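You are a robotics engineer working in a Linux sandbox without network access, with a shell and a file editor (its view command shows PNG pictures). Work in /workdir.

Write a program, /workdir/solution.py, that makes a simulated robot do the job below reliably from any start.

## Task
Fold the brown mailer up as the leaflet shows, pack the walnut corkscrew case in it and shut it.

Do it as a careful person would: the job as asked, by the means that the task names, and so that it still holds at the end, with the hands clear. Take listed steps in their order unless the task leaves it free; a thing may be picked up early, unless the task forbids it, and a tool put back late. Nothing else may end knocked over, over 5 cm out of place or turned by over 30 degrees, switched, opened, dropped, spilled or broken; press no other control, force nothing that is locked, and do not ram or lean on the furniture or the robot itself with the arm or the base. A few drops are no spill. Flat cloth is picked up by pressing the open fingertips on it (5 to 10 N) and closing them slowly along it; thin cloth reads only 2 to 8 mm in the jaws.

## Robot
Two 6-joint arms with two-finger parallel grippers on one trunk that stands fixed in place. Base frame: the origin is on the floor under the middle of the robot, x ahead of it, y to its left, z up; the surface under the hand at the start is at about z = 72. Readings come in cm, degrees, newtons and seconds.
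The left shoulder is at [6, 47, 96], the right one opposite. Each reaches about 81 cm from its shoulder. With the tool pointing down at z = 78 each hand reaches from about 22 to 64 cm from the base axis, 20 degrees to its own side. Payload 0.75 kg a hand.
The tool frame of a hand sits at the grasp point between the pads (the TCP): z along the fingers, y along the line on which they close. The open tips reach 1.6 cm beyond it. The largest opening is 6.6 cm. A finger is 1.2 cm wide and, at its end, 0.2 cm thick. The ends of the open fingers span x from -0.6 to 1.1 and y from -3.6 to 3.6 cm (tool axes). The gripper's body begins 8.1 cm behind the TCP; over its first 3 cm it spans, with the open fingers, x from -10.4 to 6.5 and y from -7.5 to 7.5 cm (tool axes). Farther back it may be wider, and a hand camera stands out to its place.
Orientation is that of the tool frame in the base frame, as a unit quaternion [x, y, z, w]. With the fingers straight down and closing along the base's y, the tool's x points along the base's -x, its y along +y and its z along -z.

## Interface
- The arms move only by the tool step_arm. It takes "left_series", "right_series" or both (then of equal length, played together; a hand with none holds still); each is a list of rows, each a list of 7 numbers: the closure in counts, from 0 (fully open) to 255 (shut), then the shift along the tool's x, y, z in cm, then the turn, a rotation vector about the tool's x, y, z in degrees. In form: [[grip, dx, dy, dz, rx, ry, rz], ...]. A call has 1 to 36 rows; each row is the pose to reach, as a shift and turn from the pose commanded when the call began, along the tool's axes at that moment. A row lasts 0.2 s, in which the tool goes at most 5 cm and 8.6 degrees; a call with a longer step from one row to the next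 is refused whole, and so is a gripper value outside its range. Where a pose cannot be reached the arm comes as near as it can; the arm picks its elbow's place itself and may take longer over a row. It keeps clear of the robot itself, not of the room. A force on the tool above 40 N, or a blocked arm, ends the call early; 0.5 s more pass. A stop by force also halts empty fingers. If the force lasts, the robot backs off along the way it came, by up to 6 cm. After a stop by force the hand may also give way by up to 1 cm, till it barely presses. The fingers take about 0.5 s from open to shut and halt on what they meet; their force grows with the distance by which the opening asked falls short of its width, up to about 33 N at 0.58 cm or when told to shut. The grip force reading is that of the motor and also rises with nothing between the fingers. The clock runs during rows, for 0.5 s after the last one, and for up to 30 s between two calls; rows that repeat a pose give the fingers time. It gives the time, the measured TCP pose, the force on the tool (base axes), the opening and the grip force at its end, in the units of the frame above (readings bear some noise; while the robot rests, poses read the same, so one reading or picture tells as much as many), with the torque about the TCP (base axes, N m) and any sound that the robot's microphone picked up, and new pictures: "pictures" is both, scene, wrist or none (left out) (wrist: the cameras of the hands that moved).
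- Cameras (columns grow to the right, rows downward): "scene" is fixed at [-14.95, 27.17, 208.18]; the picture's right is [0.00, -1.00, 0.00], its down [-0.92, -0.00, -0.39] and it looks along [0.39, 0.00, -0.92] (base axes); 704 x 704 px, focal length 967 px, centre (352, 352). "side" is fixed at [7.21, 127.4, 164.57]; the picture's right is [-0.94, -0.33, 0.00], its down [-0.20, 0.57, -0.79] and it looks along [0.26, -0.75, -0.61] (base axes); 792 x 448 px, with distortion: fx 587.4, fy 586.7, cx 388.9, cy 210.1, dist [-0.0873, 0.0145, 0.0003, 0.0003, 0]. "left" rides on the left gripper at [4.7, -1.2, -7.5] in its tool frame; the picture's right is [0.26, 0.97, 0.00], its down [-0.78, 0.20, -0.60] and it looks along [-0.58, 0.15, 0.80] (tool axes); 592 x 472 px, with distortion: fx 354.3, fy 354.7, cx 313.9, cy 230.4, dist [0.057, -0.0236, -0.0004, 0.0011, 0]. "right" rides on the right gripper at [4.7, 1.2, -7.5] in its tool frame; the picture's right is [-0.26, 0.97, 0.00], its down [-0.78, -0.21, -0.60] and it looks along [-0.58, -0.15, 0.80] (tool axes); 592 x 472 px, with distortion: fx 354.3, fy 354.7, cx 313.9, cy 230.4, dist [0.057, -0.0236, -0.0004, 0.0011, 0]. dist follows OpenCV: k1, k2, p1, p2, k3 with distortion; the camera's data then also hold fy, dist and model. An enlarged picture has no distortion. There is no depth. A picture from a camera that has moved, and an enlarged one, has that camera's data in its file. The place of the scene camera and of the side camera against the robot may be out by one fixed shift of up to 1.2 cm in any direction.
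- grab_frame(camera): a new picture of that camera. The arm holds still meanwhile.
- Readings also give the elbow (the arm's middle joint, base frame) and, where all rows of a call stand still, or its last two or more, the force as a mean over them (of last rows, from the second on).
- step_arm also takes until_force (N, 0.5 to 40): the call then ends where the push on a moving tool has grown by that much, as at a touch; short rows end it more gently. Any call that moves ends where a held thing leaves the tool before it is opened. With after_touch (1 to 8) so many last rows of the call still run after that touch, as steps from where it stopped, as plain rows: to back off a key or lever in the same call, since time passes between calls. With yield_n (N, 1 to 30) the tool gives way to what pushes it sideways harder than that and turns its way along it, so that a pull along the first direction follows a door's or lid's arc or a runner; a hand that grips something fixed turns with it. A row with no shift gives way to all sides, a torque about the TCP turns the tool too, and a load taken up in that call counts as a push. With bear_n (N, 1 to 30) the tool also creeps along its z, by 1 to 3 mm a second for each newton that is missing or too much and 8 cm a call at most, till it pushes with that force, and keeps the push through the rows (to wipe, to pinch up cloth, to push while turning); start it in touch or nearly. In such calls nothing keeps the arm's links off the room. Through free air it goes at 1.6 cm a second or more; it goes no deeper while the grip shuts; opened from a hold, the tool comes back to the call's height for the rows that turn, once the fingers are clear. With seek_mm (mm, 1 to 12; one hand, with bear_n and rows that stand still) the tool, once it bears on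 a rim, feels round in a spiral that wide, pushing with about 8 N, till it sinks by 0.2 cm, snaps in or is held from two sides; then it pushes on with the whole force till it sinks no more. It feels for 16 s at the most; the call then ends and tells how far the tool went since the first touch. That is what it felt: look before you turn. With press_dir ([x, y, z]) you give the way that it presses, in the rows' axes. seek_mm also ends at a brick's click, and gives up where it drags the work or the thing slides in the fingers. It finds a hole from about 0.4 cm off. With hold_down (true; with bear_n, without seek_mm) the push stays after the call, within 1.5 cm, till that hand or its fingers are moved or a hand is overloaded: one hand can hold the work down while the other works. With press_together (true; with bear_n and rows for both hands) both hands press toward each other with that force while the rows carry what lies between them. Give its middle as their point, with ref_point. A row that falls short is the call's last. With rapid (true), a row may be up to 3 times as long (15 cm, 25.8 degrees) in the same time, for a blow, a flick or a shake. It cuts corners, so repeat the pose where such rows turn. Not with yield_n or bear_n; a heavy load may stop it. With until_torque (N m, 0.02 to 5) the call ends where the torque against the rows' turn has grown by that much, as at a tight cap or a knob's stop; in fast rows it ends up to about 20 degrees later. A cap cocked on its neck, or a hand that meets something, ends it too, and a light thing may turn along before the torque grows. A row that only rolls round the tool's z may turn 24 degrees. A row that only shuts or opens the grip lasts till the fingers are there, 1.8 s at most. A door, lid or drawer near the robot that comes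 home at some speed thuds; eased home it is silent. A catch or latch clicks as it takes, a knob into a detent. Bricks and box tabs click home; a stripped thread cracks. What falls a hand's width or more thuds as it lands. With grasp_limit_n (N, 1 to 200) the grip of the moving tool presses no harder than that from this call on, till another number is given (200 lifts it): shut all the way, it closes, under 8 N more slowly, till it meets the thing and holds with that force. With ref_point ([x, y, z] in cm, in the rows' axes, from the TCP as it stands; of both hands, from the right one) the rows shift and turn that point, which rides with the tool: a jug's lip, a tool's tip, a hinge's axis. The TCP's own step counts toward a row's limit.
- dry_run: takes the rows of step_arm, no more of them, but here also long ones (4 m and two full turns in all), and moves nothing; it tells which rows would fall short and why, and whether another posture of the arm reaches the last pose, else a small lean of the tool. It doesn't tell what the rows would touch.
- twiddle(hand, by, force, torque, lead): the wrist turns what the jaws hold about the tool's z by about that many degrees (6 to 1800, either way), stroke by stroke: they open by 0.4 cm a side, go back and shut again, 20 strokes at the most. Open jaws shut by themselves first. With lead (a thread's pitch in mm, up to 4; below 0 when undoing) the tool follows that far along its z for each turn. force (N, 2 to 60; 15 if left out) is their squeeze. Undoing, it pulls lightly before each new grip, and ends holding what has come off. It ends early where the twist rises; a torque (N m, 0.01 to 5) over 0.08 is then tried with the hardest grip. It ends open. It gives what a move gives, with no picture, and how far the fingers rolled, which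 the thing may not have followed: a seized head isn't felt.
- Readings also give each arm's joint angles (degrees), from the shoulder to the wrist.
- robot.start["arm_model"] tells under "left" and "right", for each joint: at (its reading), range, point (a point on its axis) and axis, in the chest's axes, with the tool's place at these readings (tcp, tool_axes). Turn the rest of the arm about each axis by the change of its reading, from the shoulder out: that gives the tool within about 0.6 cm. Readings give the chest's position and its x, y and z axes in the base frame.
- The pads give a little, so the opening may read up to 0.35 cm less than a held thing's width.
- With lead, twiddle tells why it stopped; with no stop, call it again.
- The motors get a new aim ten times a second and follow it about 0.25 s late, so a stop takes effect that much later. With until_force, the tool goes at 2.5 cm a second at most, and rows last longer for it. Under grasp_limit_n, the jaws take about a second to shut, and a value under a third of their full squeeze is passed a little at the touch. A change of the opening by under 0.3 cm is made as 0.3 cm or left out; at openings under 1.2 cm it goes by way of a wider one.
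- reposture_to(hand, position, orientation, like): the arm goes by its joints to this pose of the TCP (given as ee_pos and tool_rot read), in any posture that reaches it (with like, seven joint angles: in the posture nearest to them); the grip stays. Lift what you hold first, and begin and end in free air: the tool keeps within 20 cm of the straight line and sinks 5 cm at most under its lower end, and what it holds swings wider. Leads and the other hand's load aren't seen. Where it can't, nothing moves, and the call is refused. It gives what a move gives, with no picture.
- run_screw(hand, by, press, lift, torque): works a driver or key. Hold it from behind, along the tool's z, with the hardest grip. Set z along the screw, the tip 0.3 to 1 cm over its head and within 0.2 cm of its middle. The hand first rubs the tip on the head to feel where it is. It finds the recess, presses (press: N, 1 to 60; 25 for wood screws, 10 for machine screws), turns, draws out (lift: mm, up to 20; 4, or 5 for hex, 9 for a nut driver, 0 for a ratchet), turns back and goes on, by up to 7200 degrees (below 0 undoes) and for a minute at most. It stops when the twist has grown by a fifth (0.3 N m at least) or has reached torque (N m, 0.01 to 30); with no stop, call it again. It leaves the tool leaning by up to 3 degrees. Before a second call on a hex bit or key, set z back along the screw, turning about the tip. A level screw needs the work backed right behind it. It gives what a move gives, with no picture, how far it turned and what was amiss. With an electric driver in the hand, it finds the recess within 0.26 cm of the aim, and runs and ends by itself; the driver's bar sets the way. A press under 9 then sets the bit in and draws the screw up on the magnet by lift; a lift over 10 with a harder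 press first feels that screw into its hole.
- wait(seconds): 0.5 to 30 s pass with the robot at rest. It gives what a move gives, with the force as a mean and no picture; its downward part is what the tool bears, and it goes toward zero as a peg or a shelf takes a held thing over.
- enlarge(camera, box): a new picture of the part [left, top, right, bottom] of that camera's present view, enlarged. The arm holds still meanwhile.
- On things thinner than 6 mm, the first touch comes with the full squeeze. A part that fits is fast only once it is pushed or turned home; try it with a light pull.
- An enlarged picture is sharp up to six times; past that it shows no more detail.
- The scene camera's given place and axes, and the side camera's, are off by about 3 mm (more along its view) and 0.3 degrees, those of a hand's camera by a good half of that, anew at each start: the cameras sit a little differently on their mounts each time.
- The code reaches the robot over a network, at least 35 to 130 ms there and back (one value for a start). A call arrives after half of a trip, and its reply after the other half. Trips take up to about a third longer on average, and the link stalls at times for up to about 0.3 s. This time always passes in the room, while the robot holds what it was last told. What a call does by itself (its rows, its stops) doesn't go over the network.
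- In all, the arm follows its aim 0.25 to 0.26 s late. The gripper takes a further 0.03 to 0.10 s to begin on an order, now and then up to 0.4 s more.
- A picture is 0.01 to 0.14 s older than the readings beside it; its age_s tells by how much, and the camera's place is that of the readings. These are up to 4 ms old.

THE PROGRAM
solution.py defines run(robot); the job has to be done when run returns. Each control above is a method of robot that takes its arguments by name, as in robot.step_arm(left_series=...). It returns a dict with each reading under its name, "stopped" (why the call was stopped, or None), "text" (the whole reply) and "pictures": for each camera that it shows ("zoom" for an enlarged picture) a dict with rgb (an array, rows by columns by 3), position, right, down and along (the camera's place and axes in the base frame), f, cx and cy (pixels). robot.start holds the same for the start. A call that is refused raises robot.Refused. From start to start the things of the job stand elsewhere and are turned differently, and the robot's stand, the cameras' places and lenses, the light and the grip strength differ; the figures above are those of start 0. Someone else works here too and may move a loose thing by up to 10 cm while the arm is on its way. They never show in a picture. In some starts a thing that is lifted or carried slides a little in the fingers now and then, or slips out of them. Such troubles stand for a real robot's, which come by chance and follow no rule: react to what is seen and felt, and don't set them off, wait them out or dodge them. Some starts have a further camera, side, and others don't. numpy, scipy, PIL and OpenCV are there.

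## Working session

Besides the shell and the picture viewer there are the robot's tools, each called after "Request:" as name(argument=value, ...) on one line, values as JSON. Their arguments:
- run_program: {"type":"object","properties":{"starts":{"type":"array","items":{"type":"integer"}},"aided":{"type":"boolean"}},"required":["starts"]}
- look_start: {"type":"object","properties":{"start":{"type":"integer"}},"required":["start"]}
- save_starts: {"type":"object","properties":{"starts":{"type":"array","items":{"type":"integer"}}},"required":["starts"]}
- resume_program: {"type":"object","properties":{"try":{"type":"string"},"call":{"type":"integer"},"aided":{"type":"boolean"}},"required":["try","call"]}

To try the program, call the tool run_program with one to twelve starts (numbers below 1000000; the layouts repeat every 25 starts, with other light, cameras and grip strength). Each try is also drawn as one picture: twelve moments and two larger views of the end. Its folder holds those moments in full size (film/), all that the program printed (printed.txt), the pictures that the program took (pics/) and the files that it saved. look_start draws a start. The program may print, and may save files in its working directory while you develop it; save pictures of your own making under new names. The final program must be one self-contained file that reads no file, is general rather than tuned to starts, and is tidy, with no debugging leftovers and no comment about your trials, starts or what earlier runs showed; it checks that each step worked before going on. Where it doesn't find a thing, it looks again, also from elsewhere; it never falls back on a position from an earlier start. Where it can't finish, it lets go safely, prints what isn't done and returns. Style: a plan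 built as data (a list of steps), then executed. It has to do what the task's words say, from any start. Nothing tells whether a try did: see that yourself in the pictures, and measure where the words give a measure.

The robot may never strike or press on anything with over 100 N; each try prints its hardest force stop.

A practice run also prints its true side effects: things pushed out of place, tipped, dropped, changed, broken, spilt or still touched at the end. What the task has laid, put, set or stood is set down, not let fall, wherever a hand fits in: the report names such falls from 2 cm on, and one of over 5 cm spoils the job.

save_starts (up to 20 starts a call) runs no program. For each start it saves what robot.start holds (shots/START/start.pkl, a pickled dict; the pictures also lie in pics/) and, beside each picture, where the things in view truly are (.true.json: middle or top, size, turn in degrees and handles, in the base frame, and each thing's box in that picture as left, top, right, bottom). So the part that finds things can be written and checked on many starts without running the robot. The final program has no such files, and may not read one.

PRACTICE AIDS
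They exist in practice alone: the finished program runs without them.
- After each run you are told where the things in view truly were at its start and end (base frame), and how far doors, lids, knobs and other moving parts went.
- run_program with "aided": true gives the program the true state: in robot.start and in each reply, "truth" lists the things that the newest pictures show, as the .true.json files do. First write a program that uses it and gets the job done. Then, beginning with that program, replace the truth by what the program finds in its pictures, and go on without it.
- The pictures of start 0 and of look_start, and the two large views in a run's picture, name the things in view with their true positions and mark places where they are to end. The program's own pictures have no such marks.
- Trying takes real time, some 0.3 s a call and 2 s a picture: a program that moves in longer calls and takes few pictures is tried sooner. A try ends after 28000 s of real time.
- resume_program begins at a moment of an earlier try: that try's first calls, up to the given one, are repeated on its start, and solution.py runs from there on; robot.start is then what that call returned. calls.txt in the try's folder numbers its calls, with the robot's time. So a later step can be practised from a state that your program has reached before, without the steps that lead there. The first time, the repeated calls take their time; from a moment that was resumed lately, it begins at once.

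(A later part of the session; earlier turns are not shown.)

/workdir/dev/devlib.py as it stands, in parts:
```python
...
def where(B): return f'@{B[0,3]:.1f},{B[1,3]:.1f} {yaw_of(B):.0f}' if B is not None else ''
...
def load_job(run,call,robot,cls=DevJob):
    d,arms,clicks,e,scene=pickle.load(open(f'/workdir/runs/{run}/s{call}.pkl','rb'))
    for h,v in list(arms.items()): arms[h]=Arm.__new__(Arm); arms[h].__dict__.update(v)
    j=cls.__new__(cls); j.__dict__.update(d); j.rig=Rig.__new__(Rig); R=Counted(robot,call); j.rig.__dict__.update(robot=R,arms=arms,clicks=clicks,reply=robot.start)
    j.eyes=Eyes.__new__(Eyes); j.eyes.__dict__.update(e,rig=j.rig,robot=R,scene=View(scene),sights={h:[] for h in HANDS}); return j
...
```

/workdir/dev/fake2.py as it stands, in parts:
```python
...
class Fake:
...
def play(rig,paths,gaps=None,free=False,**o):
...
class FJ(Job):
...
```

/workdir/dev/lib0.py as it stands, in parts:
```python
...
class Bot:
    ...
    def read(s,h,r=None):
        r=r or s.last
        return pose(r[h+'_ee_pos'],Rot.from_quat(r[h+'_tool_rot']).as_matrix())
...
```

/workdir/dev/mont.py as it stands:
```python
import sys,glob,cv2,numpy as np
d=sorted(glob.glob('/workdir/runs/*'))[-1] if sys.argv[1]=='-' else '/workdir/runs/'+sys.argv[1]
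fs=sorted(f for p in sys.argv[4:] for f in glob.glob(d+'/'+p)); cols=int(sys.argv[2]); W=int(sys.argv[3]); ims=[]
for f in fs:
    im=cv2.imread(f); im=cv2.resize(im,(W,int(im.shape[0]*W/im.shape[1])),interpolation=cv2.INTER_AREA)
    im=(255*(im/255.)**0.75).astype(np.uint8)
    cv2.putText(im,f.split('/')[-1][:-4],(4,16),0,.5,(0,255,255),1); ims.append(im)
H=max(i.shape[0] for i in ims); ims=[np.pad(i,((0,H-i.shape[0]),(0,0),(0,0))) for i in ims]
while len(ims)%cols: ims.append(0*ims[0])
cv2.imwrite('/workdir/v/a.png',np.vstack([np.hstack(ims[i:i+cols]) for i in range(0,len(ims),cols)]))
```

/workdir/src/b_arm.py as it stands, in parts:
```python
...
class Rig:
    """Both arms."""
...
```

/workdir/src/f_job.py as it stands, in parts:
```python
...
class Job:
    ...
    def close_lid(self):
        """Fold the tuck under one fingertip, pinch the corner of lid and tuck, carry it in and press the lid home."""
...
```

```bash
cd /workdir && cat > g.sh <<'E'
#!/bin/bash
# g.sh run [regex]: one line a step
cd /workdir; cut -c1-150 runs/$1/log.txt | sed 's/^ *//; s/ wall=[0-9]*//; s/ *$//; s/  */ /g' | tr '\n' '|' | sed 's/|# /\n# /g' | grep -E "${2:-.}" | cut -c1-${W:-700}; echo
E
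chmod +x g.sh; ./g.sh 060_start15 "move the|square for the front|loosen|raise the|roll|pack|tuck flap|close" | head -17; ./g.sh 060_start9 | W=300 head -9
```

```text
# move the case out of the way of the front and back walls t=38 call=37|pulled R(-0.2 0.3 0.8) g0.0 F4 @37.2,21.7 -87|=> @37.2,21.7 -87 ([50.4, -1.5, 73.4], -73.0, 0)
# move the case out of the way of the front and back walls t=53 call=45|pulled R(-0.4 0.6 1.2) g0.0 F14 @37.2,21.7 -87|=> @37.2,21.7 -87 ([49.0, -3.7, 73.4], -74.0, 0)
# move the case out of the way of the front and back walls t=66 call=53|took R(-0.1 0.3 -0.0) g4.7 F17 @37.2,21.7 -87|set R(-0.1 0.2 0.6) g6.6 F5 @37.2,21.7 -87|=> @37.2,21.7 -87 ([59.1, -9.2, 73.4], -159.0, 0)
# set the mailer square for the front and back walls t=87 call=65|dragged L(-0.9 3.3 1.1) g6.6 F18 @36.3,9.2 -84|=> @36.1,9.0 -84
# set the mailer square for the front and back walls t=103 call=74|dragged L(-0.4 2.4 1.1) g6.5 F17 @35.3,6.6 -84|=> @35.1,6.5 -84
# loosen the front wall t=183 call=131|pinched L(-0.2 -0.2 -0.0) g4.5 F13 @34.9,6.5 -84|tilted L(0.8 -0.3 1.5) g4.3 F26 F=50 @35.2,6.2 -84|dwelt L(0.0 0.2 -0.1) g4.3 F24 F=50 @35.2,6.2 -84|eased L(-0.3 0.4 -0.6) g0.4 F10 F=21 @35.1,6.2 -84|opened L(0.1 0.2 -0.0) g5.5 F12 F=21 @35.1,6.2 -84|off F=21 @35.1,6.2 -84|=> F=21 @35.1,6.2 -84
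# raise the front wall t=212 call=144|held R(0.4 0.3 -0.1) g6.6 F19 @35.1,6.3 -84|over L(0.2 -0.3 0.4) g3.1 F29 H(0.6 -0.0 -0.1) F=143 lfe=-16 rfe=-16 @35.1,6.3 -84|dwelt L(0.2 -0.1 0.1) g3.1 F15 H(0.6 -0.0 -0.1) F=150 lfe=-40 rfe=-40 @35.1,6.3 -84|off H(0.6 -0.0 -0.1) F=89 lfe=-19 rfe=-19 @35.1,6.3 -84|=> F=89 lfe=-19 rfe=-19 @35.0,6.2 -84
# lift the lid t=256 call=159|held R(0.5 0.4 -0.1) g6.6 F23 @35.1,6.3 -84|lifted L(-0.2 -0.1 0.1) g6.6 F24 H(0.5 0.3 -0.1) B=6 lid=5 @35.0,6.3 -84|rolled L(-0.3 -0.0 0.1) g6.6 F16 H(0.5 0.3 -0.1) B=7 lw=4 lid=7 @35.0,6.3 -84|past L(-0.3 0.0 -0.2) g6.6 F17 H(0.5 0.3 -0.1) B=27 lw=9 lid=14 @35.0,6.3 -84|up L(0.2 -0.2 0.1) g6.6 F15 H(0.5 0.3 -0.1) B=77 lw=8 lid=10 @35.0,6.3 -84|off H(0.5 0.3 -0.1) B=39 @35.0,6.2 -84|=> B=39 @35.0,6.2 -84
# raise the back wall t=304 call=178|held R(0.1 0.1 -0.0) g6.6 F18 @35.0,6.2 -84|upright L(0.1 -0.2 -0.1) g0.0 F16 H(0.1 0.1 -0.0) B=114 lid=8 @34.9,6.2 -84|over L(0.7 -1.2 1.3) g0.0 F26 H(0.1 0.2 -0.1) B=142 lbe=-10 lid=21 rbe=-10 @34.9,6.2 -84|off H(0.1 0.1 -0.0) B=88 F=85 lbe=-13 lid=9 rbe=-13 @34.8,6.2 -84|=> B=88 F=85 lbe=-13 lid=9 @34.8,6.1 -84
# raise the right outer wall t=484 call=253|tilted L(-0.1 0.0 -0.2) g0.2 F14 lo=4 @37.9,2.6 -87 t6|under R(0.7 0.8 -0.2) g2.0 F11 H(-0.7 0.3 1.2) lo=3 @38.1,2.9 -87 t5|down R(0.1 0.5 0.2) g2.0 F10 H(-0.5 0.4 0.3) F=92 ri=10 ro=14 rt=11 @38.1,2.9 -87|up R(-0.4 -0.7 -0.2) g2.0 F11 H(-0.3 0.4 0.3) F=90 ri=5 ro=89 rt=6 @38.2,2.8 -88|over R(-0.0 -0.2 -0.2) g2.0 F14 H(-0.3 0.4 0.3) ri=7 ro=91 rt=80 @38.2,2.7 -88|off H(-0.2 0.4 0.3) ro=51 rt=46 @38.2,2.6 -88|=> ro=51 @38.3,2.6 -88
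# roll in the right inner wall t=513 call=266|t160 R(0.1 0.2 0.1) g2.5 F9 H(-0.0 0.5 0.3) ri=57 ro=91 rt=99 @38.3,2.4 -88|clamp R(0.6 0.5 0.5) g0.9 F18 H(-0.1 0.5 0.3) rbe=90 rfe=90 ri=111 ro=90 rt=69 @38.4,2.5 -87|rock R(-0.0 0.5 0.4) g1.0 F21 H(-0.0 0.5 0.3) rbe=90 rfe=90 ri=112 ro=90 rt=68 @38.4,2.5 -87|TXT heard: click|rock R(0.3 0.2 0.3) g0.9 F21 H(0.0 0.4 0.3) rbe=90 rfe=90 ri=100 ro=90 rt=80 @38.3,2.4 -88|off H(0.0 0.4 0.3) rbe=89 rfe=89 ri=99 ro=90 rt=80 @38.3,2.3 -88|=> rfe=89 ri=99 ro=90 rt=80 @38.3,2.3 -88
# raise the left outer wall t=539 call=279|gripped R(0.1 0.1 -0.1) g0.2 F11 rbe=89 @38.4,2.3 -87 t1|tilted R(0.1 0.4 -0.1) g0.2 F16 rbe=89 @38.6,2.1 -88 t8|under L(-0.6 0.3 -0.1) g2.0 F10 H(0.7 0.6 0.5) rbe=89 @39.0,1.8 -89 t8|down L(0.3 -0.1 -0.0) g2.0 F9 H(0.5 0.6 -0.1) li=9 lo=20 lt=10 rbe=89 @38.9,1.8 -88|up L(-2.0 1.5 -0.5) g2.0 F25 H(0.7 1.0 -0.1) li=-7 lo=78 lt=-4 rbe=89 @39.6,1.2 -93|over L(0.4 -0.4 0.1) g2.0 F16 H(0.8 1.0 -0.1) lbe=95 li=8 lo=91 lt=60 rbe=89 @39.6,1.2 -91|off H(0.7 1.0 -0.1) lo=50 lt=35 rbe=89 @39.5,1.3 -91|=> lo=50 rbe=89 @39.4,1.4 -90
# roll in the left inner wall t=588 call=303|t160 L(0.1 0.3 0.3) g2.3 F10 H(0.2 0.1 -0.2) lfe=94 li=57 lo=90 lt=99 @36.4,2.6 -86|clamp L(0.2 0.3 0.6) g2.2 F20 H(0.2 0.1 -0.2) lfe=92 li=63 lo=90 lt=95 @36.4,2.6 -86|rock L(-0.5 0.4 0.5) g1.0 F4 H(0.2 0.1 -0.2) lfe=90 li=110 lo=90 lt=70 @36.4,2.6 -86|TXT heard: click|rock L(0.0 0.3 0.6) g0.9 F18 H(0.2 0.1 -0.2) lfe=90 li=100 lo=90 lt=80 @36.4,2.6 -86|off H(0.2 0.1 -0.2) lfe=89 li=99 lo=90 lt=80 @36.4,2.6 -86|=> lfe=89 li=99 lo=90 lt=80 @36.4,2.6 -86
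# pack the case t=613 call=316|took R(-0.1 0.2 0.1) g4.7 F19 @36.4,2.6 -86|above R(0.3 -0.2 -0.5) g4.7 F14 @36.4,2.6 -86|in R(-0.0 0.8 0.7) g4.7 F14 lid=-1 @36.8,2.6 -85|down R(0.1 0.6 0.3) g4.7 F14 lid=-8 @36.7,2.5 -84|open R(0.1 0.7 0.3) g5.6 F1 lid=-11 @36.3,2.5 -84|off lid=-2 @36.4,2.3 -82|=> lid=-2 @36.4,2.3 -82 ([37.1, 2.3, 73.7], -86.0, 0)
# fold the tuck flap t=729 call=373|gripped R(-0.2 0.3 0.1) g0.2 F7 @38.7,0.4 -90|over R(0.3 0.2 -0.5) g0.2 F12 lid=22 tuck=89 @41.2,0.0 -89|dwelt R(0.2 0.2 -0.5) g0.2 F8 lid=22 tuck=89 @41.3,0.1 -88|back R(0.2 0.4 -0.1) g0.2 F2 lid=9 tuck=46 @41.1,0.0 -89|off lid=9 tuck=46 @41.1,0.0 -89|=> tuck=46 @41.1,0.0 -89 ([41.7, -0.2, 73.7], -93.0, 0)
# close the lid t=775 call=393|at R(0.1 -0.2 -0.2) g4.6 F6 ri=96 rt=83 rw=98 @39.1,-0.8 -86|TXT right hand out of reach, approached as far as the arm can: row 22 (row 22: joint 6 at its end (1 is at the shoulder); short by 0.5 cm and 6.|FAIL <run_path>.Failed: a pose was out of reach|=> ri=96 rt=83 rw=97 tuck=52 @45.8,-2.3 -73 ([45.9, -2.4, 73.7], -78.0, 0)
# close the lid t=820 call=417|at R(-0.1 0.2 0.2) g4.6 F7 lid=33 ri=85 rt=94 rw=90 @38.2,1.2 -65|TXT right hand out of reach, approached as far as the arm can: row 17 (row 17: joint 6 at its end (1 is at the shoulder); short by 0.6 cm and 6.|FAIL <run_path>.Failed: a pose was out of reach|=> lid=43 ri=85 rt=94 rw=90 @41.4,1.1 -56 ([40.9, 1.2, 73.7], -63.0, 0)
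=> @37.6,7.9 12 ([44.0, -13.7, 73.4], -29.0, 0)
# calibrate the left arm t=4 call=5|=> @37.6,7.9 12|=> @37.6,7.9 12
# calibrate the right arm t=20 call=21|=> @37.6,7.9 12|=> @37.6,7.9 12
# move the case out of the way of the front and back walls t=38 call=37|took R(0.2 0.1 -0.0) g0.0 F6 @37.6,7.9 12|FAIL <run_path>.Failed: the jaws did not close on the case|=> @37.6,7.9 12 ([35.5, -12.6, 73.4], -29.0, 0)
# move the case out of the way of the front and back walls t=50 call=47|took R(-0.2 -0.1 -0.6) g4.8 F4 @37.6,7.9 12|set R(0.0 0.2 -0.2) g6.6 F10 @37.6,7.9 12|=> @37.6,7.9 12
# set the mailer square for the front and back walls t=68 call=59|dragged L(-0.7 -0.9 0.9) g6.6 F22 @40.4,7.0 -5|=> @40.4,6.9 -5
# set the mailer square for the front and back walls t=85 call=68|dragged L(0.0 -1.0 0.9) g6.5 F16 @41.3,7.1 -17|=> @41.3,7.0 -17
# set the mailer square for the front and back walls t=102 call=77|dragged L(0.4 -0.7 0.9) g6.6 F14 @41.4,7.1 -20|=> @41.5,7.1 -20
# set the mailer square for the front and back walls t=117 call=86|dragged L(0.3 -0.5 0.9) g6.6 F22 @41.8,7.1 -23|=> @41.9,7.1 -23
```

```bash
cd /workdir && cat > /tmp/q.py <<'E'
import sys; sys.argv=sys.argv[:1]
exec(open('/workdir/dev/fake2.py').read())
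f=Fake(); f.start={}
j=S.load_job('060_start15',393,f,FJ); J[:]=[j]; print({h:a.q for h,a in j.rig.arms.items()},where(j.box),j.holder is not None,j.angles['lid'],j.angles['tuck'])
def p2(rig,paths,*a,**k):
    for h,p in paths.items(): print(h,len(p),*[np.round(q).astype(int) for q in p[::max(1,len(p)//6)]+[p[-1]]])
    return play(rig,paths,*a,**k)
S.Rig.play=p2; j.close_lid()
E
python3 /tmp/q.py | cut -c1-260; sed -n 393,400p runs/060_start15/calls.txt | cut -c1-200
```

```text
{'left': array([ 33.2, -17.2, 112.1,  -1.8,  85.4,   5.4]), 'right': array([48.6, 38.5, 99.9, 45.4, 26.4, 99.5])} @40.0,1.1 -91 True 7.2 46.1
right 33 [ 47  33 104  43  29 101] [ 40   3 122  34  43 106] [ 40   3 115  30  48  83] [ 41  11 102  27  51  52] [42 19 89 24 54 22] [44 27 77 21 57 -9] [ 45  35  64  18  60 -39] [ 46  39  59  17  61 -51]
right 2 [ 46  39  61  18  59 -52] [ 46  40  62  18  57 -53] [ 46  40  62  18  57 -53]
right 39 [ 46  39  65  18  55 -59] [ 46  37  75  22  46 -94] [  47   36   84   28   40 -131] [  47   36   90   33   35 -169] [ 47  37  95  39  32 154] [ 48  38  99  43  29 117] [ 49  39 100  45  27 100] [ 50  39 100  45  28  99]
right 5 [ 49  39 100  45  27  99] [ 49  39 100  45  27 100] [ 49  39 100  45  27 100] [ 49  39 100  45  27 100] [ 49  39 100  45  27 100] [ 49  39 100  45  27 100]
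right 7 [ 48  39 100  45  27 100] [ 49  39 100  45  27 100] [ 49  39 100  45  27 100] [ 49  39 100  45  27 100] [ 49  39 100  45  27 100] [ 49  39 100  45  27 100] [ 49  39 100  45  27 100] [ 49  39 100  45  27 100]
right 6 [ 49  39 100  45  27 100] [ 49  39 100  45  27 100] [ 49  39 100  45  27 100] [ 49  39 100  45  27 100] [ 49  39 100  45  27 100] [ 49  39 100  45  27 100] [ 49  39 100  45  27 100]
right 5 [ 49  38 100  44  27 101] [ 48  35 102  42  29 102] [ 47  32 104  41  30 103] [ 46  28 106  39  32 104] [ 45  25 107  37  34 105] [ 45  25 107  37  34 105]
393 774.7 s wait
394 783.4 s step_arm
395 784.4 s step_arm
396 789.5 s step_arm
397 792.6 s step_arm
398 798.4 s step_arm
399 799.2 s reposture_to
400 800.0 s reposture_to
```

```bash
cd /workdir && ls && wc -l src/*.py dev/*.py | tail -80 && cat b.sh g.sh l.sh f.sh
```

```text
__pycache__
b.sh
dev
f.sh
g.sh
l.sh
pics
runs
shots
solution.py
src
start0
state
v
    97 src/a_geom.py
   241 src/b_arm.py
    53 src/c_model.py
    86 src/c_room.py
   150 src/d_see.py
   123 src/e_eyes.py
   693 src/f_job.py
    72 src/g_plan.py
     2 dev/all.py
    85 dev/devlib.py
    13 dev/e1.py
     7 dev/e10.py
    26 dev/e11.py
    16 dev/e12.py
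     8 dev/e12b.py
    19 dev/e13.py
    14 dev/e14.py
     9 dev/e15.py
    16 dev/e16.py
    14 dev/e17.py
    27 dev/e18.py
    10 dev/e19.py
    23 dev/e2.py
    25 dev/e20.py
    24 dev/e21.py
    16 dev/e22.py
    14 dev/e23.py
     4 dev/e24.py
     9 dev/e25.py
    13 dev/e26.py
    16 dev/e27.py
     6 dev/e28.py
    16 dev/e29.py
    18 dev/e3.py
     3 dev/e30.py
    15 dev/e31.py
    26 dev/e4.py
    16 dev/e5.py
    27 dev/e6.py
    20 dev/e7.py
    10 dev/e8.py
    13 dev/e9.py
    10 dev/ed.py
   306 dev/f_job_046.py
   372 dev/f_job_051.py
   520 dev/f_job_059.py
   308 dev/f_job_friction.py
   301 dev/f_job_loosen.py
   135 dev/f_job_old.py
   174 dev/f_job_ratchet.py
    71 dev/fake.py
    75 dev/fake2.py
    48 dev/feas.py
    58 dev/fit0.py
    32 dev/fit1.py
    26 dev/fit2.py
    10 dev/fric.py
    11 dev/ik.py
    64 dev/lib0.py
    10 dev/mont.py
     1 dev/none.py
    52 dev/opt.py
    17 dev/stiff.py
     9 dev/t1.py
    23 dev/t2.py
    11 dev/t3.py
    20 dev/u.py
  4759 total
#!/bin/bash
cd /workdir; cat src/[a-y]_*.py dev/devlib.py dev/$1.py > solution.py; python3 -m py_compile solution.py
#!/bin/bash
# g.sh run [regex]: one line a step
cd /workdir; cut -c1-150 runs/$1/log.txt | sed 's/^ *//; s/ wall=[0-9]*//; s/ *$//; s/  */ /g' | tr '\n' '|' | sed 's/|# /\n# /g' | grep -E "${2:-.}" | cut -c1-${W:-700}; echo
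#!/bin/bash
cd /workdir; d=$(ls -d runs/* | tail -1); cut -c1-${W:-230} $d/log.txt; tail -1 $d/calls.txt | cut -c1-60; [ -n "$1" ] && python3 dev/mont.py - "$@"; true
#!/bin/bash
cd /workdir; ./b.sh none; a=("$@"); n=$(( (${#a[@]}+1)/2 )); python3 dev/fake2.py ${a[@]:0:$n} > /tmp/f1.txt 2>&1 & python3 dev/fake2.py ${a[@]:$n} > /tmp/f2.txt 2>&1; wait
cat /tmp/f1.txt /tmp/f2.txt | grep -v "^ *\^\|^ *~\|left \[\]\|Traceback" | cut -c1-150 | tr '\n' '|' | sed 's/|start/\nstart/g; s/  */ /g'; echo
```

```bash
cd /workdir && cat src/a_geom.py src/b_arm.py
```

```text
import re
from collections import Counter, namedtuple
from contextlib import suppress
from functools import partial
from math import acos, atan2, cos, degrees, hypot, radians, sin

import cv2
import numpy as np
from scipy.ndimage import map_coordinates
from scipy.optimize import least_squares
from scipy.spatial import cKDTree
from scipy.spatial.transform import Rotation

TABLE = 72.0
OPEN = 6.6      # largest opening of the jaws
TIP = np.array([0.25, 0, 1.6])      # the middle of the fingers' ends, in the tool's frame
CASE = (12.5, 4.8, 2.8)
HANDS = ("left", "right")
SIDE = {"left": -1, "right": 1}


class Failed(Exception):
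    """A step did not work and cannot be made good."""


# ---------------------------------------------------------------- geometry

def unit(v):
    v = np.asarray(v, float)
    return v / np.linalg.norm(v)


def wrap(a, period=360.0):
    return (a + period / 2) % period - period / 2


def rot(vec):
    """Rotation matrix of a rotation vector in degrees."""
    return cv2.Rodrigues(np.radians(np.asarray(vec, float)))[0]


def rotvec(R):
    return np.degrees(Rotation.from_matrix(R).as_rotvec())


def rot_y(a):
    c, s = cos(radians(a)), sin(radians(a))
    return np.array([[c, 0, s], [0, 1, 0], [-s, 0, c]])


def rot_z(a):
    c, s = cos(radians(a)), sin(radians(a))
    return np.array([[c, -s, 0], [s, c, 0], [0, 0, 1]])


def pose(p=(0, 0, 0), R=np.eye(3)):
    T = np.eye(4)
    T[:3, :3], T[:3, 3] = R, p
    return T


def inv(T):
    return pose(-T[:3, :3].T @ T[:3, 3], T[:3, :3].T)


def apply(T, points):
    return np.asarray(points, float) @ T[:3, :3].T + T[:3, 3]


def nudge(x):
    """Pose of a shift and a rotation vector."""
    return pose(x[:3], rot(x[3:6]))


def flat(x, y, yaw):
    """Pose of a thing that lies on the table."""
    return pose((x, y, TABLE), rot_z(yaw))


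def yaw_of(T):
    return degrees(atan2(T[1, 0], T[0, 0]))


def aim(heading, lean, roll=0.0):
    """Tool axes: fingers down, leaning towards a heading; at roll 0 the jaws close across the heading."""
    return rot_z(heading) @ rot_y(180 - lean) @ rot_z(roll)


def blend(A, B, s):
    return pose(A[:3, 3] + s * (B[:3, 3] - A[:3, 3]), A[:3, :3] @ rot(s * rotvec(A[:3, :3].T @ B[:3, :3])))


def apart(A, B):
    """Distance and angle between two poses."""
    return np.linalg.norm(A[:3, 3] - B[:3, 3]), np.linalg.norm(rotvec(A[:3, :3].T @ B[:3, :3]))


# ---------------------------------------------------------------- the arms

STIFFNESS = 100 * np.array([70, 300, 260, 20, 40, 15])      # of the joints, in N cm for each radian


class Arm:
    """Kinematics of one arm, with the errors of its readings."""

    load = np.zeros((0, 3))     # points of what the hand carries, in the tool's frame

    def __init__(self, hand, start):
        model = start["arm_model"][hand]
        point = np.array(model["point"]) + start["chest position"]
        self.hand, self.side = hand, SIDE[hand]
        self.shoulder = point[1]
        upper = point[3] - point[1]
        self.upper = np.linalg.norm(upper)
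        self.crook = degrees(acos(upper[2] / self.upper)) * np.sign(upper[0]) - model["at"][1]
        self.fore = np.linalg.norm(point[5] - point[3])
        self.tool = np.linalg.norm(np.array(model["tcp"]) + start["chest position"] - point[5])
        self.range = np.delete(model["range"], 2, 0) + [2.0, -2.0]
        self.offset = np.zeros(6)       # true joint angles less the readings
        self.shift = np.zeros(3)        # true place of the shoulder less the nominal one
        self.mount = np.zeros(6)        # error of the hand camera's mount
        self.take(start)
        self.commanded = self.read.copy()
        self.goal = self.q.copy()       # readings that the last move aimed at
        self.drag = np.zeros(6)         # the way that each joint last moved
        self.lag = np.array([0.11, 0.65, 0.43, 0.16, 0.23, 0.16])   # degrees by which friction holds each joint back
        self.sag = np.array([0, 0.03, -0.04, 0, 0.08, 0])           # degrees by which each rests off its command
        self.opening = OPEN             # the opening last asked for
        self.braced = False             # while the hand holds the work down, its joints are not led anew

    def take(self, reply):
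        self.read = pose(reply[self.hand + "_ee_pos"], Rotation.from_quat(reply[self.hand + "_tool_rot"]).as_matrix())
        self.q = np.delete(reply[self.hand + "_joint angles"], 2).astype(float)
        self.gap = reply[self.hand + "_finger_gap"]
        self.force = np.array(reply[self.hand + "_wrist_force"])

    def links(self, q):
        """Elbow, wrist and tool pose at nominal joint angles."""
        waist = rot_z(self.side * q[0])
        fore = waist @ rot_y(q[1] + q[2])
        R = fore @ rot_z(self.side * q[3]) @ rot_y(q[4]) @ rot_z(self.side * q[5])
        elbow = self.shoulder + self.upper * (waist @ rot_y(q[1] + self.crook))[:, 2]
        wrist = elbow + self.fore * fore[:, 2]
        return elbow, wrist, pose(wrist + self.tool * R[:, 2], R)

    def forward(self, q):
        return self.links(q)[2]

    def true_at(self, q, read=None):
        """Where the tool truly is at these readings."""
        T = pose(self.shift) @ self.forward(q + self.offset)
        return T if read is None else T @ inv(self.forward(q)) @ read

    def true(self):
        return self.true_at(self.q, self.read)

    def loaded(self, T, force):
        """The pose to ask for so that the fingertips, held at T, push with a force."""
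        q = self.reach(T)
        tip = apply(T, TIP)
        levers = np.array([apply(self.true_at(q + 0.01 * e), TIP) - tip for e in np.eye(6)]) / radians(0.01)
        return self.true_at(q + np.degrees(levers @ force / STIFFNESS))

    def lead(self, q):
        """Joint angles to ask for so that the arm comes to rest at q; the shoulder's share grows with the reach."""
        _, wrist, T = self.links(q)
        extra = (np.linalg.norm(((wrist + T[:3, 3]) / 2 - self.shoulder)[:2]) - 35) * np.eye(6)[1]
        return q + (self.lag + 0.0105 * extra) * self.drag - self.sag - 0.028 * extra

    def learn(self):
        """Put the miss at the end of a move through free air down to friction and sag."""
        q = self.solve(self.true())
        if q is not None and abs(self.q[4]) > 12:
            miss = np.clip(q - self.goal, -0.8, 0.8)
            self.sag = self.sag + 0.5 * miss
            self.lag = np.clip(self.lag - 0.08 * miss * self.drag, 0.05, 1.3)

    def joints(self, T):
        """Readings at which the tool is truly at T or stretched towards it, whatever the joints' ranges."""
        w = T[:3, 3] - self.tool * T[:3, 2] - self.shoulder - self.shift
        d = np.clip(np.linalg.norm(w), 12, self.upper + self.fore - 0.1)
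        heading, drop = degrees(atan2(w[1], w[0])), degrees(atan2(hypot(w[0], w[1]), w[2]))
        lift = drop - degrees(acos((self.upper ** 2 + d * d - self.fore ** 2) / (2 * self.upper * d))) - self.crook
        fore = drop + degrees(acos((self.fore ** 2 + d * d - self.upper ** 2) / (2 * self.fore * d)))
        M = (rot_z(heading) @ rot_y(fore)).T @ T[:3, :3]
        return np.array([self.side * heading, lift, fore - lift, self.side * degrees(atan2(M[1, 2], M[0, 2])),
                         degrees(acos(np.clip(M[2, 2], -1, 1))), self.side * degrees(atan2(M[2, 1], -M[2, 0]))]) - self.offset

    def bounds(self):
        """The joints' ranges, short of a straight elbow."""
        low, high = self.range.T.copy()
        low[2] = self.crook + 19 - self.offset[2]
        return low, high

    def solve(self, T):
        """Readings at which the tool is truly at T, or None where it is out of reach."""
        q, (low, high) = self.joints(T), self.bounds()
        return q if np.all(q > low) and np.all(q < high) else None

    def reach(self, T):
        """Readings for a pose; at the end of the arm's range the hand leans a little about its fingertips."""
        def miss(q):
            E = inv(T) @ self.true_at(q)
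            return np.r_[100 * (apply(E, TIP) - TIP), rotvec(E[:3, :3])]

        q = self.solve(T)
        if q is None:
            fit = least_squares(miss, np.clip(self.joints(T), *self.bounds()), bounds=self.bounds(), max_nfev=30)
            q, self.leant = fit.x, np.linalg.norm(fit.fun)
            if self.leant > 12:
                raise Failed(f"the {self.hand} hand cannot reach {np.round(T[:3, 3], 1)}")
        return q


class Rig:
    """Both arms."""

    clicks = 0      # how many have been heard

    def __init__(self, robot):
        self.robot = robot
        self.arms = {h: Arm(h, robot.start) for h in HANDS}
        self.reply = robot.start

    def take(self, reply):
        self.reply = reply
        self.clicks += "click" in reply["text"]
        for arm in self.arms.values():
            arm.take(reply)
        return reply

    def swing_path(self, hand, corners):
        """Joint readings, one set a row, along straight lines in joint space."""
        arm = self.arms[hand]
        path = [arm.goal]
        for q in corners:
            start = path[-1]
            fine = [arm.forward(start + s * (q - start)) for s in np.linspace(0, 1, 13)]
            far, turn = 12 * np.max([apart(A, B) for A, B in zip(fine, fine[1:])], 0)
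            n = max(2, int(np.ceil(max(far / 4.2, turn / 7.2, np.abs(q - start).max() / 10))))
            path += [start + (q - start) * i / n for i in range(1, n + 1)]
        return path[1:]

    @staticmethod
    def bridge(start, row):
        """As many rows as it takes to get from poses to a row."""
        n = 1 + int(max(np.max(np.divide(apart(start[h], T), (4.9, 8.4))) for h, (T, _) in row.items()))
        return [{h: (blend(start[h], T, (k + 1) / n), gap) for h, (T, gap) in row.items()} for k in range(n)]

    def rows(self, paths, gaps):
        """For each row and hand the pose to command and the opening; each joint is led by its friction."""
        n = max(len(p) for p in paths.values())
        rows = [{h: (self.arms[h].commanded, self.arms[h].opening) for h in paths}]
        for i in range(n):
            last, row = rows[-1], {}
            for hand, path in paths.items():
                arm, q = self.arms[hand], path[min(i, len(path) - 1)]
                if not arm.braced:
                    arm.drag = np.clip(arm.drag + (q - arm.goal) / 0.15, -1, 1)
                if gaps.get(hand) is not None:
                    arm.opening = float(np.clip(np.broadcast_to(gaps[hand], n)[i], 0, OPEN))
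                arm.goal = q
                row[hand] = arm.forward(arm.lead(q)), arm.opening
            rows += self.bridge({h: T for h, (T, _) in last.items()}, row)
        return rows[1:]

    def play(self, paths, gaps=None, free=False, **options):
        """Play joint paths together; gaps gives the jaws' opening row by row."""
        rows = self.rows(paths, gaps if isinstance(gaps, dict) else dict.fromkeys(paths, gaps))
        while rows:
            series = {}
            for hand in paths:
                arm, part = self.arms[hand], [row[hand] for row in rows[:36]]
                steps = [(inv(arm.commanded) @ T, gap) for T, gap in part]
                series[hand + "_series"] = [[round(255 * (1 - gap / OPEN)), *map(float, T[:3, 3]), *map(float, rotvec(T[:3, :3]))]
                                            for T, gap in steps]
                arm.commanded = part[-1][0]
            why = self.take(self.robot.step_arm(**series, **options))["stopped"] or ""
            if "left the tool" in why and not any(len(self.arms[h].load) for h in paths):
                done = int(re.search(r"row (\d+)", why).group(1))
                for hand in paths:
                    self.arms[hand].commanded = self.arms[hand].read
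                rows = self.bridge({h: self.arms[h].read for h in paths}, rows[done - 1]) + rows[done:]
                continue
            if why or "out of reach" in self.reply["text"]:
                for hand in paths:
                    arm = self.arms[hand]
                    arm.goal, arm.commanded, arm.drag = arm.q.copy(), arm.read.copy(), np.zeros(6)
                if "until_force" in options:
                    return False
                raise Failed(why or "a pose was out of reach")
            rows = rows[36:]
        for hand in paths if free else ():
            self.arms[hand].learn()
        return True

    def move(self, ways, speed=12.0, gaps=None, spin=32.0, **options):
        """Move the hands together along straight lines through true poses; gaps: one opening, or one for each pose."""
        ways = {h: [self.arms[h].true_at(self.arms[h].goal)] + (w if isinstance(w, list) else [w]) for h, w in ways.items()}
        gaps = gaps if isinstance(gaps, dict) else dict.fromkeys(ways, gaps)
        stages = {h: np.r_[self.arms[h].opening, g] for h, g in gaps.items() if np.ndim(g)}
        paths, openings = {h: [self.arms[h].goal] for h in ways}, {h: [] for h in stages}
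        for k in range(1, len(ways[min(ways)])):
            far, turn = np.max([apart(w[k - 1], w[k]) for w in ways.values()], 0)
            shut = max([abs(s[k] - s[k - 1]) for s in stages.values()], default=0)
            n = max(1, int(np.ceil(max(far / speed, turn / spin, shut / speed) / 0.2 - 0.05)))
            for hand, way in ways.items():
                for i in range(1, n + 1):
                    paths[hand].append(self.arms[hand].reach(blend(way[k - 1], way[k], i / n)))
            for hand, s in stages.items():
                openings[hand] += list(np.linspace(s[k - 1], s[k], n + 1)[1:])
        return self.play({h: p[1:] for h, p in paths.items()}, {**gaps, **openings}, **options)

    def swing(self, goals, gap=None):
        """Move the hands through free air to true poses."""
        return self.play({h: self.swing_path(h, [self.arms[h].reach(T)]) for h, T in goals.items()}, gap, free=True)

    def rest(self, hands, rows=1, gap=None, **options):
        return self.play({h: [self.arms[h].goal] * rows for h in hands}, gap, **options)

    def withdraw(self, hand):
        """From wherever a hand has been stopped, open it a little and draw it back and up."""
        arm = self.arms[hand]
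        grip, up = round(255 * (1 - min(arm.gap + 1.5, OPEN) / OPEN)), arm.commanded[2, :3]
        relief = inv(arm.commanded) @ arm.read
        rows = [[grip, *map(float, relief[:3, 3] + s * (up - [0, 0, 1])), 0, 0, 0] for s in (0, 0, 0, 0.3, 0.7, 1.5, 2.5, 3.5, 4.5)]
        self.take(self.robot.step_arm(**{hand + "_series": rows}, grasp_limit_n=200))
        arm.commanded = arm.read.copy() if self.reply["stopped"] else arm.commanded @ pose(rows[-1][1:4])
        arm.goal, arm.drag, arm.opening = arm.q.copy(), np.zeros(6), OPEN * (1 - grip / 255)

    def settle(self, hand):
        """Make the robot's commanded pose that of the last move again."""
        arm = self.arms[hand]
        turn = Rotation.from_matrix(arm.commanded[:3, :3]).as_quat()
        self.take(self.robot.reposture_to(hand=hand, position=arm.commanded[:3, 3].tolist(), orientation=turn.tolist(),
                                          like=np.insert(arm.goal, 2, 0).tolist()))
```

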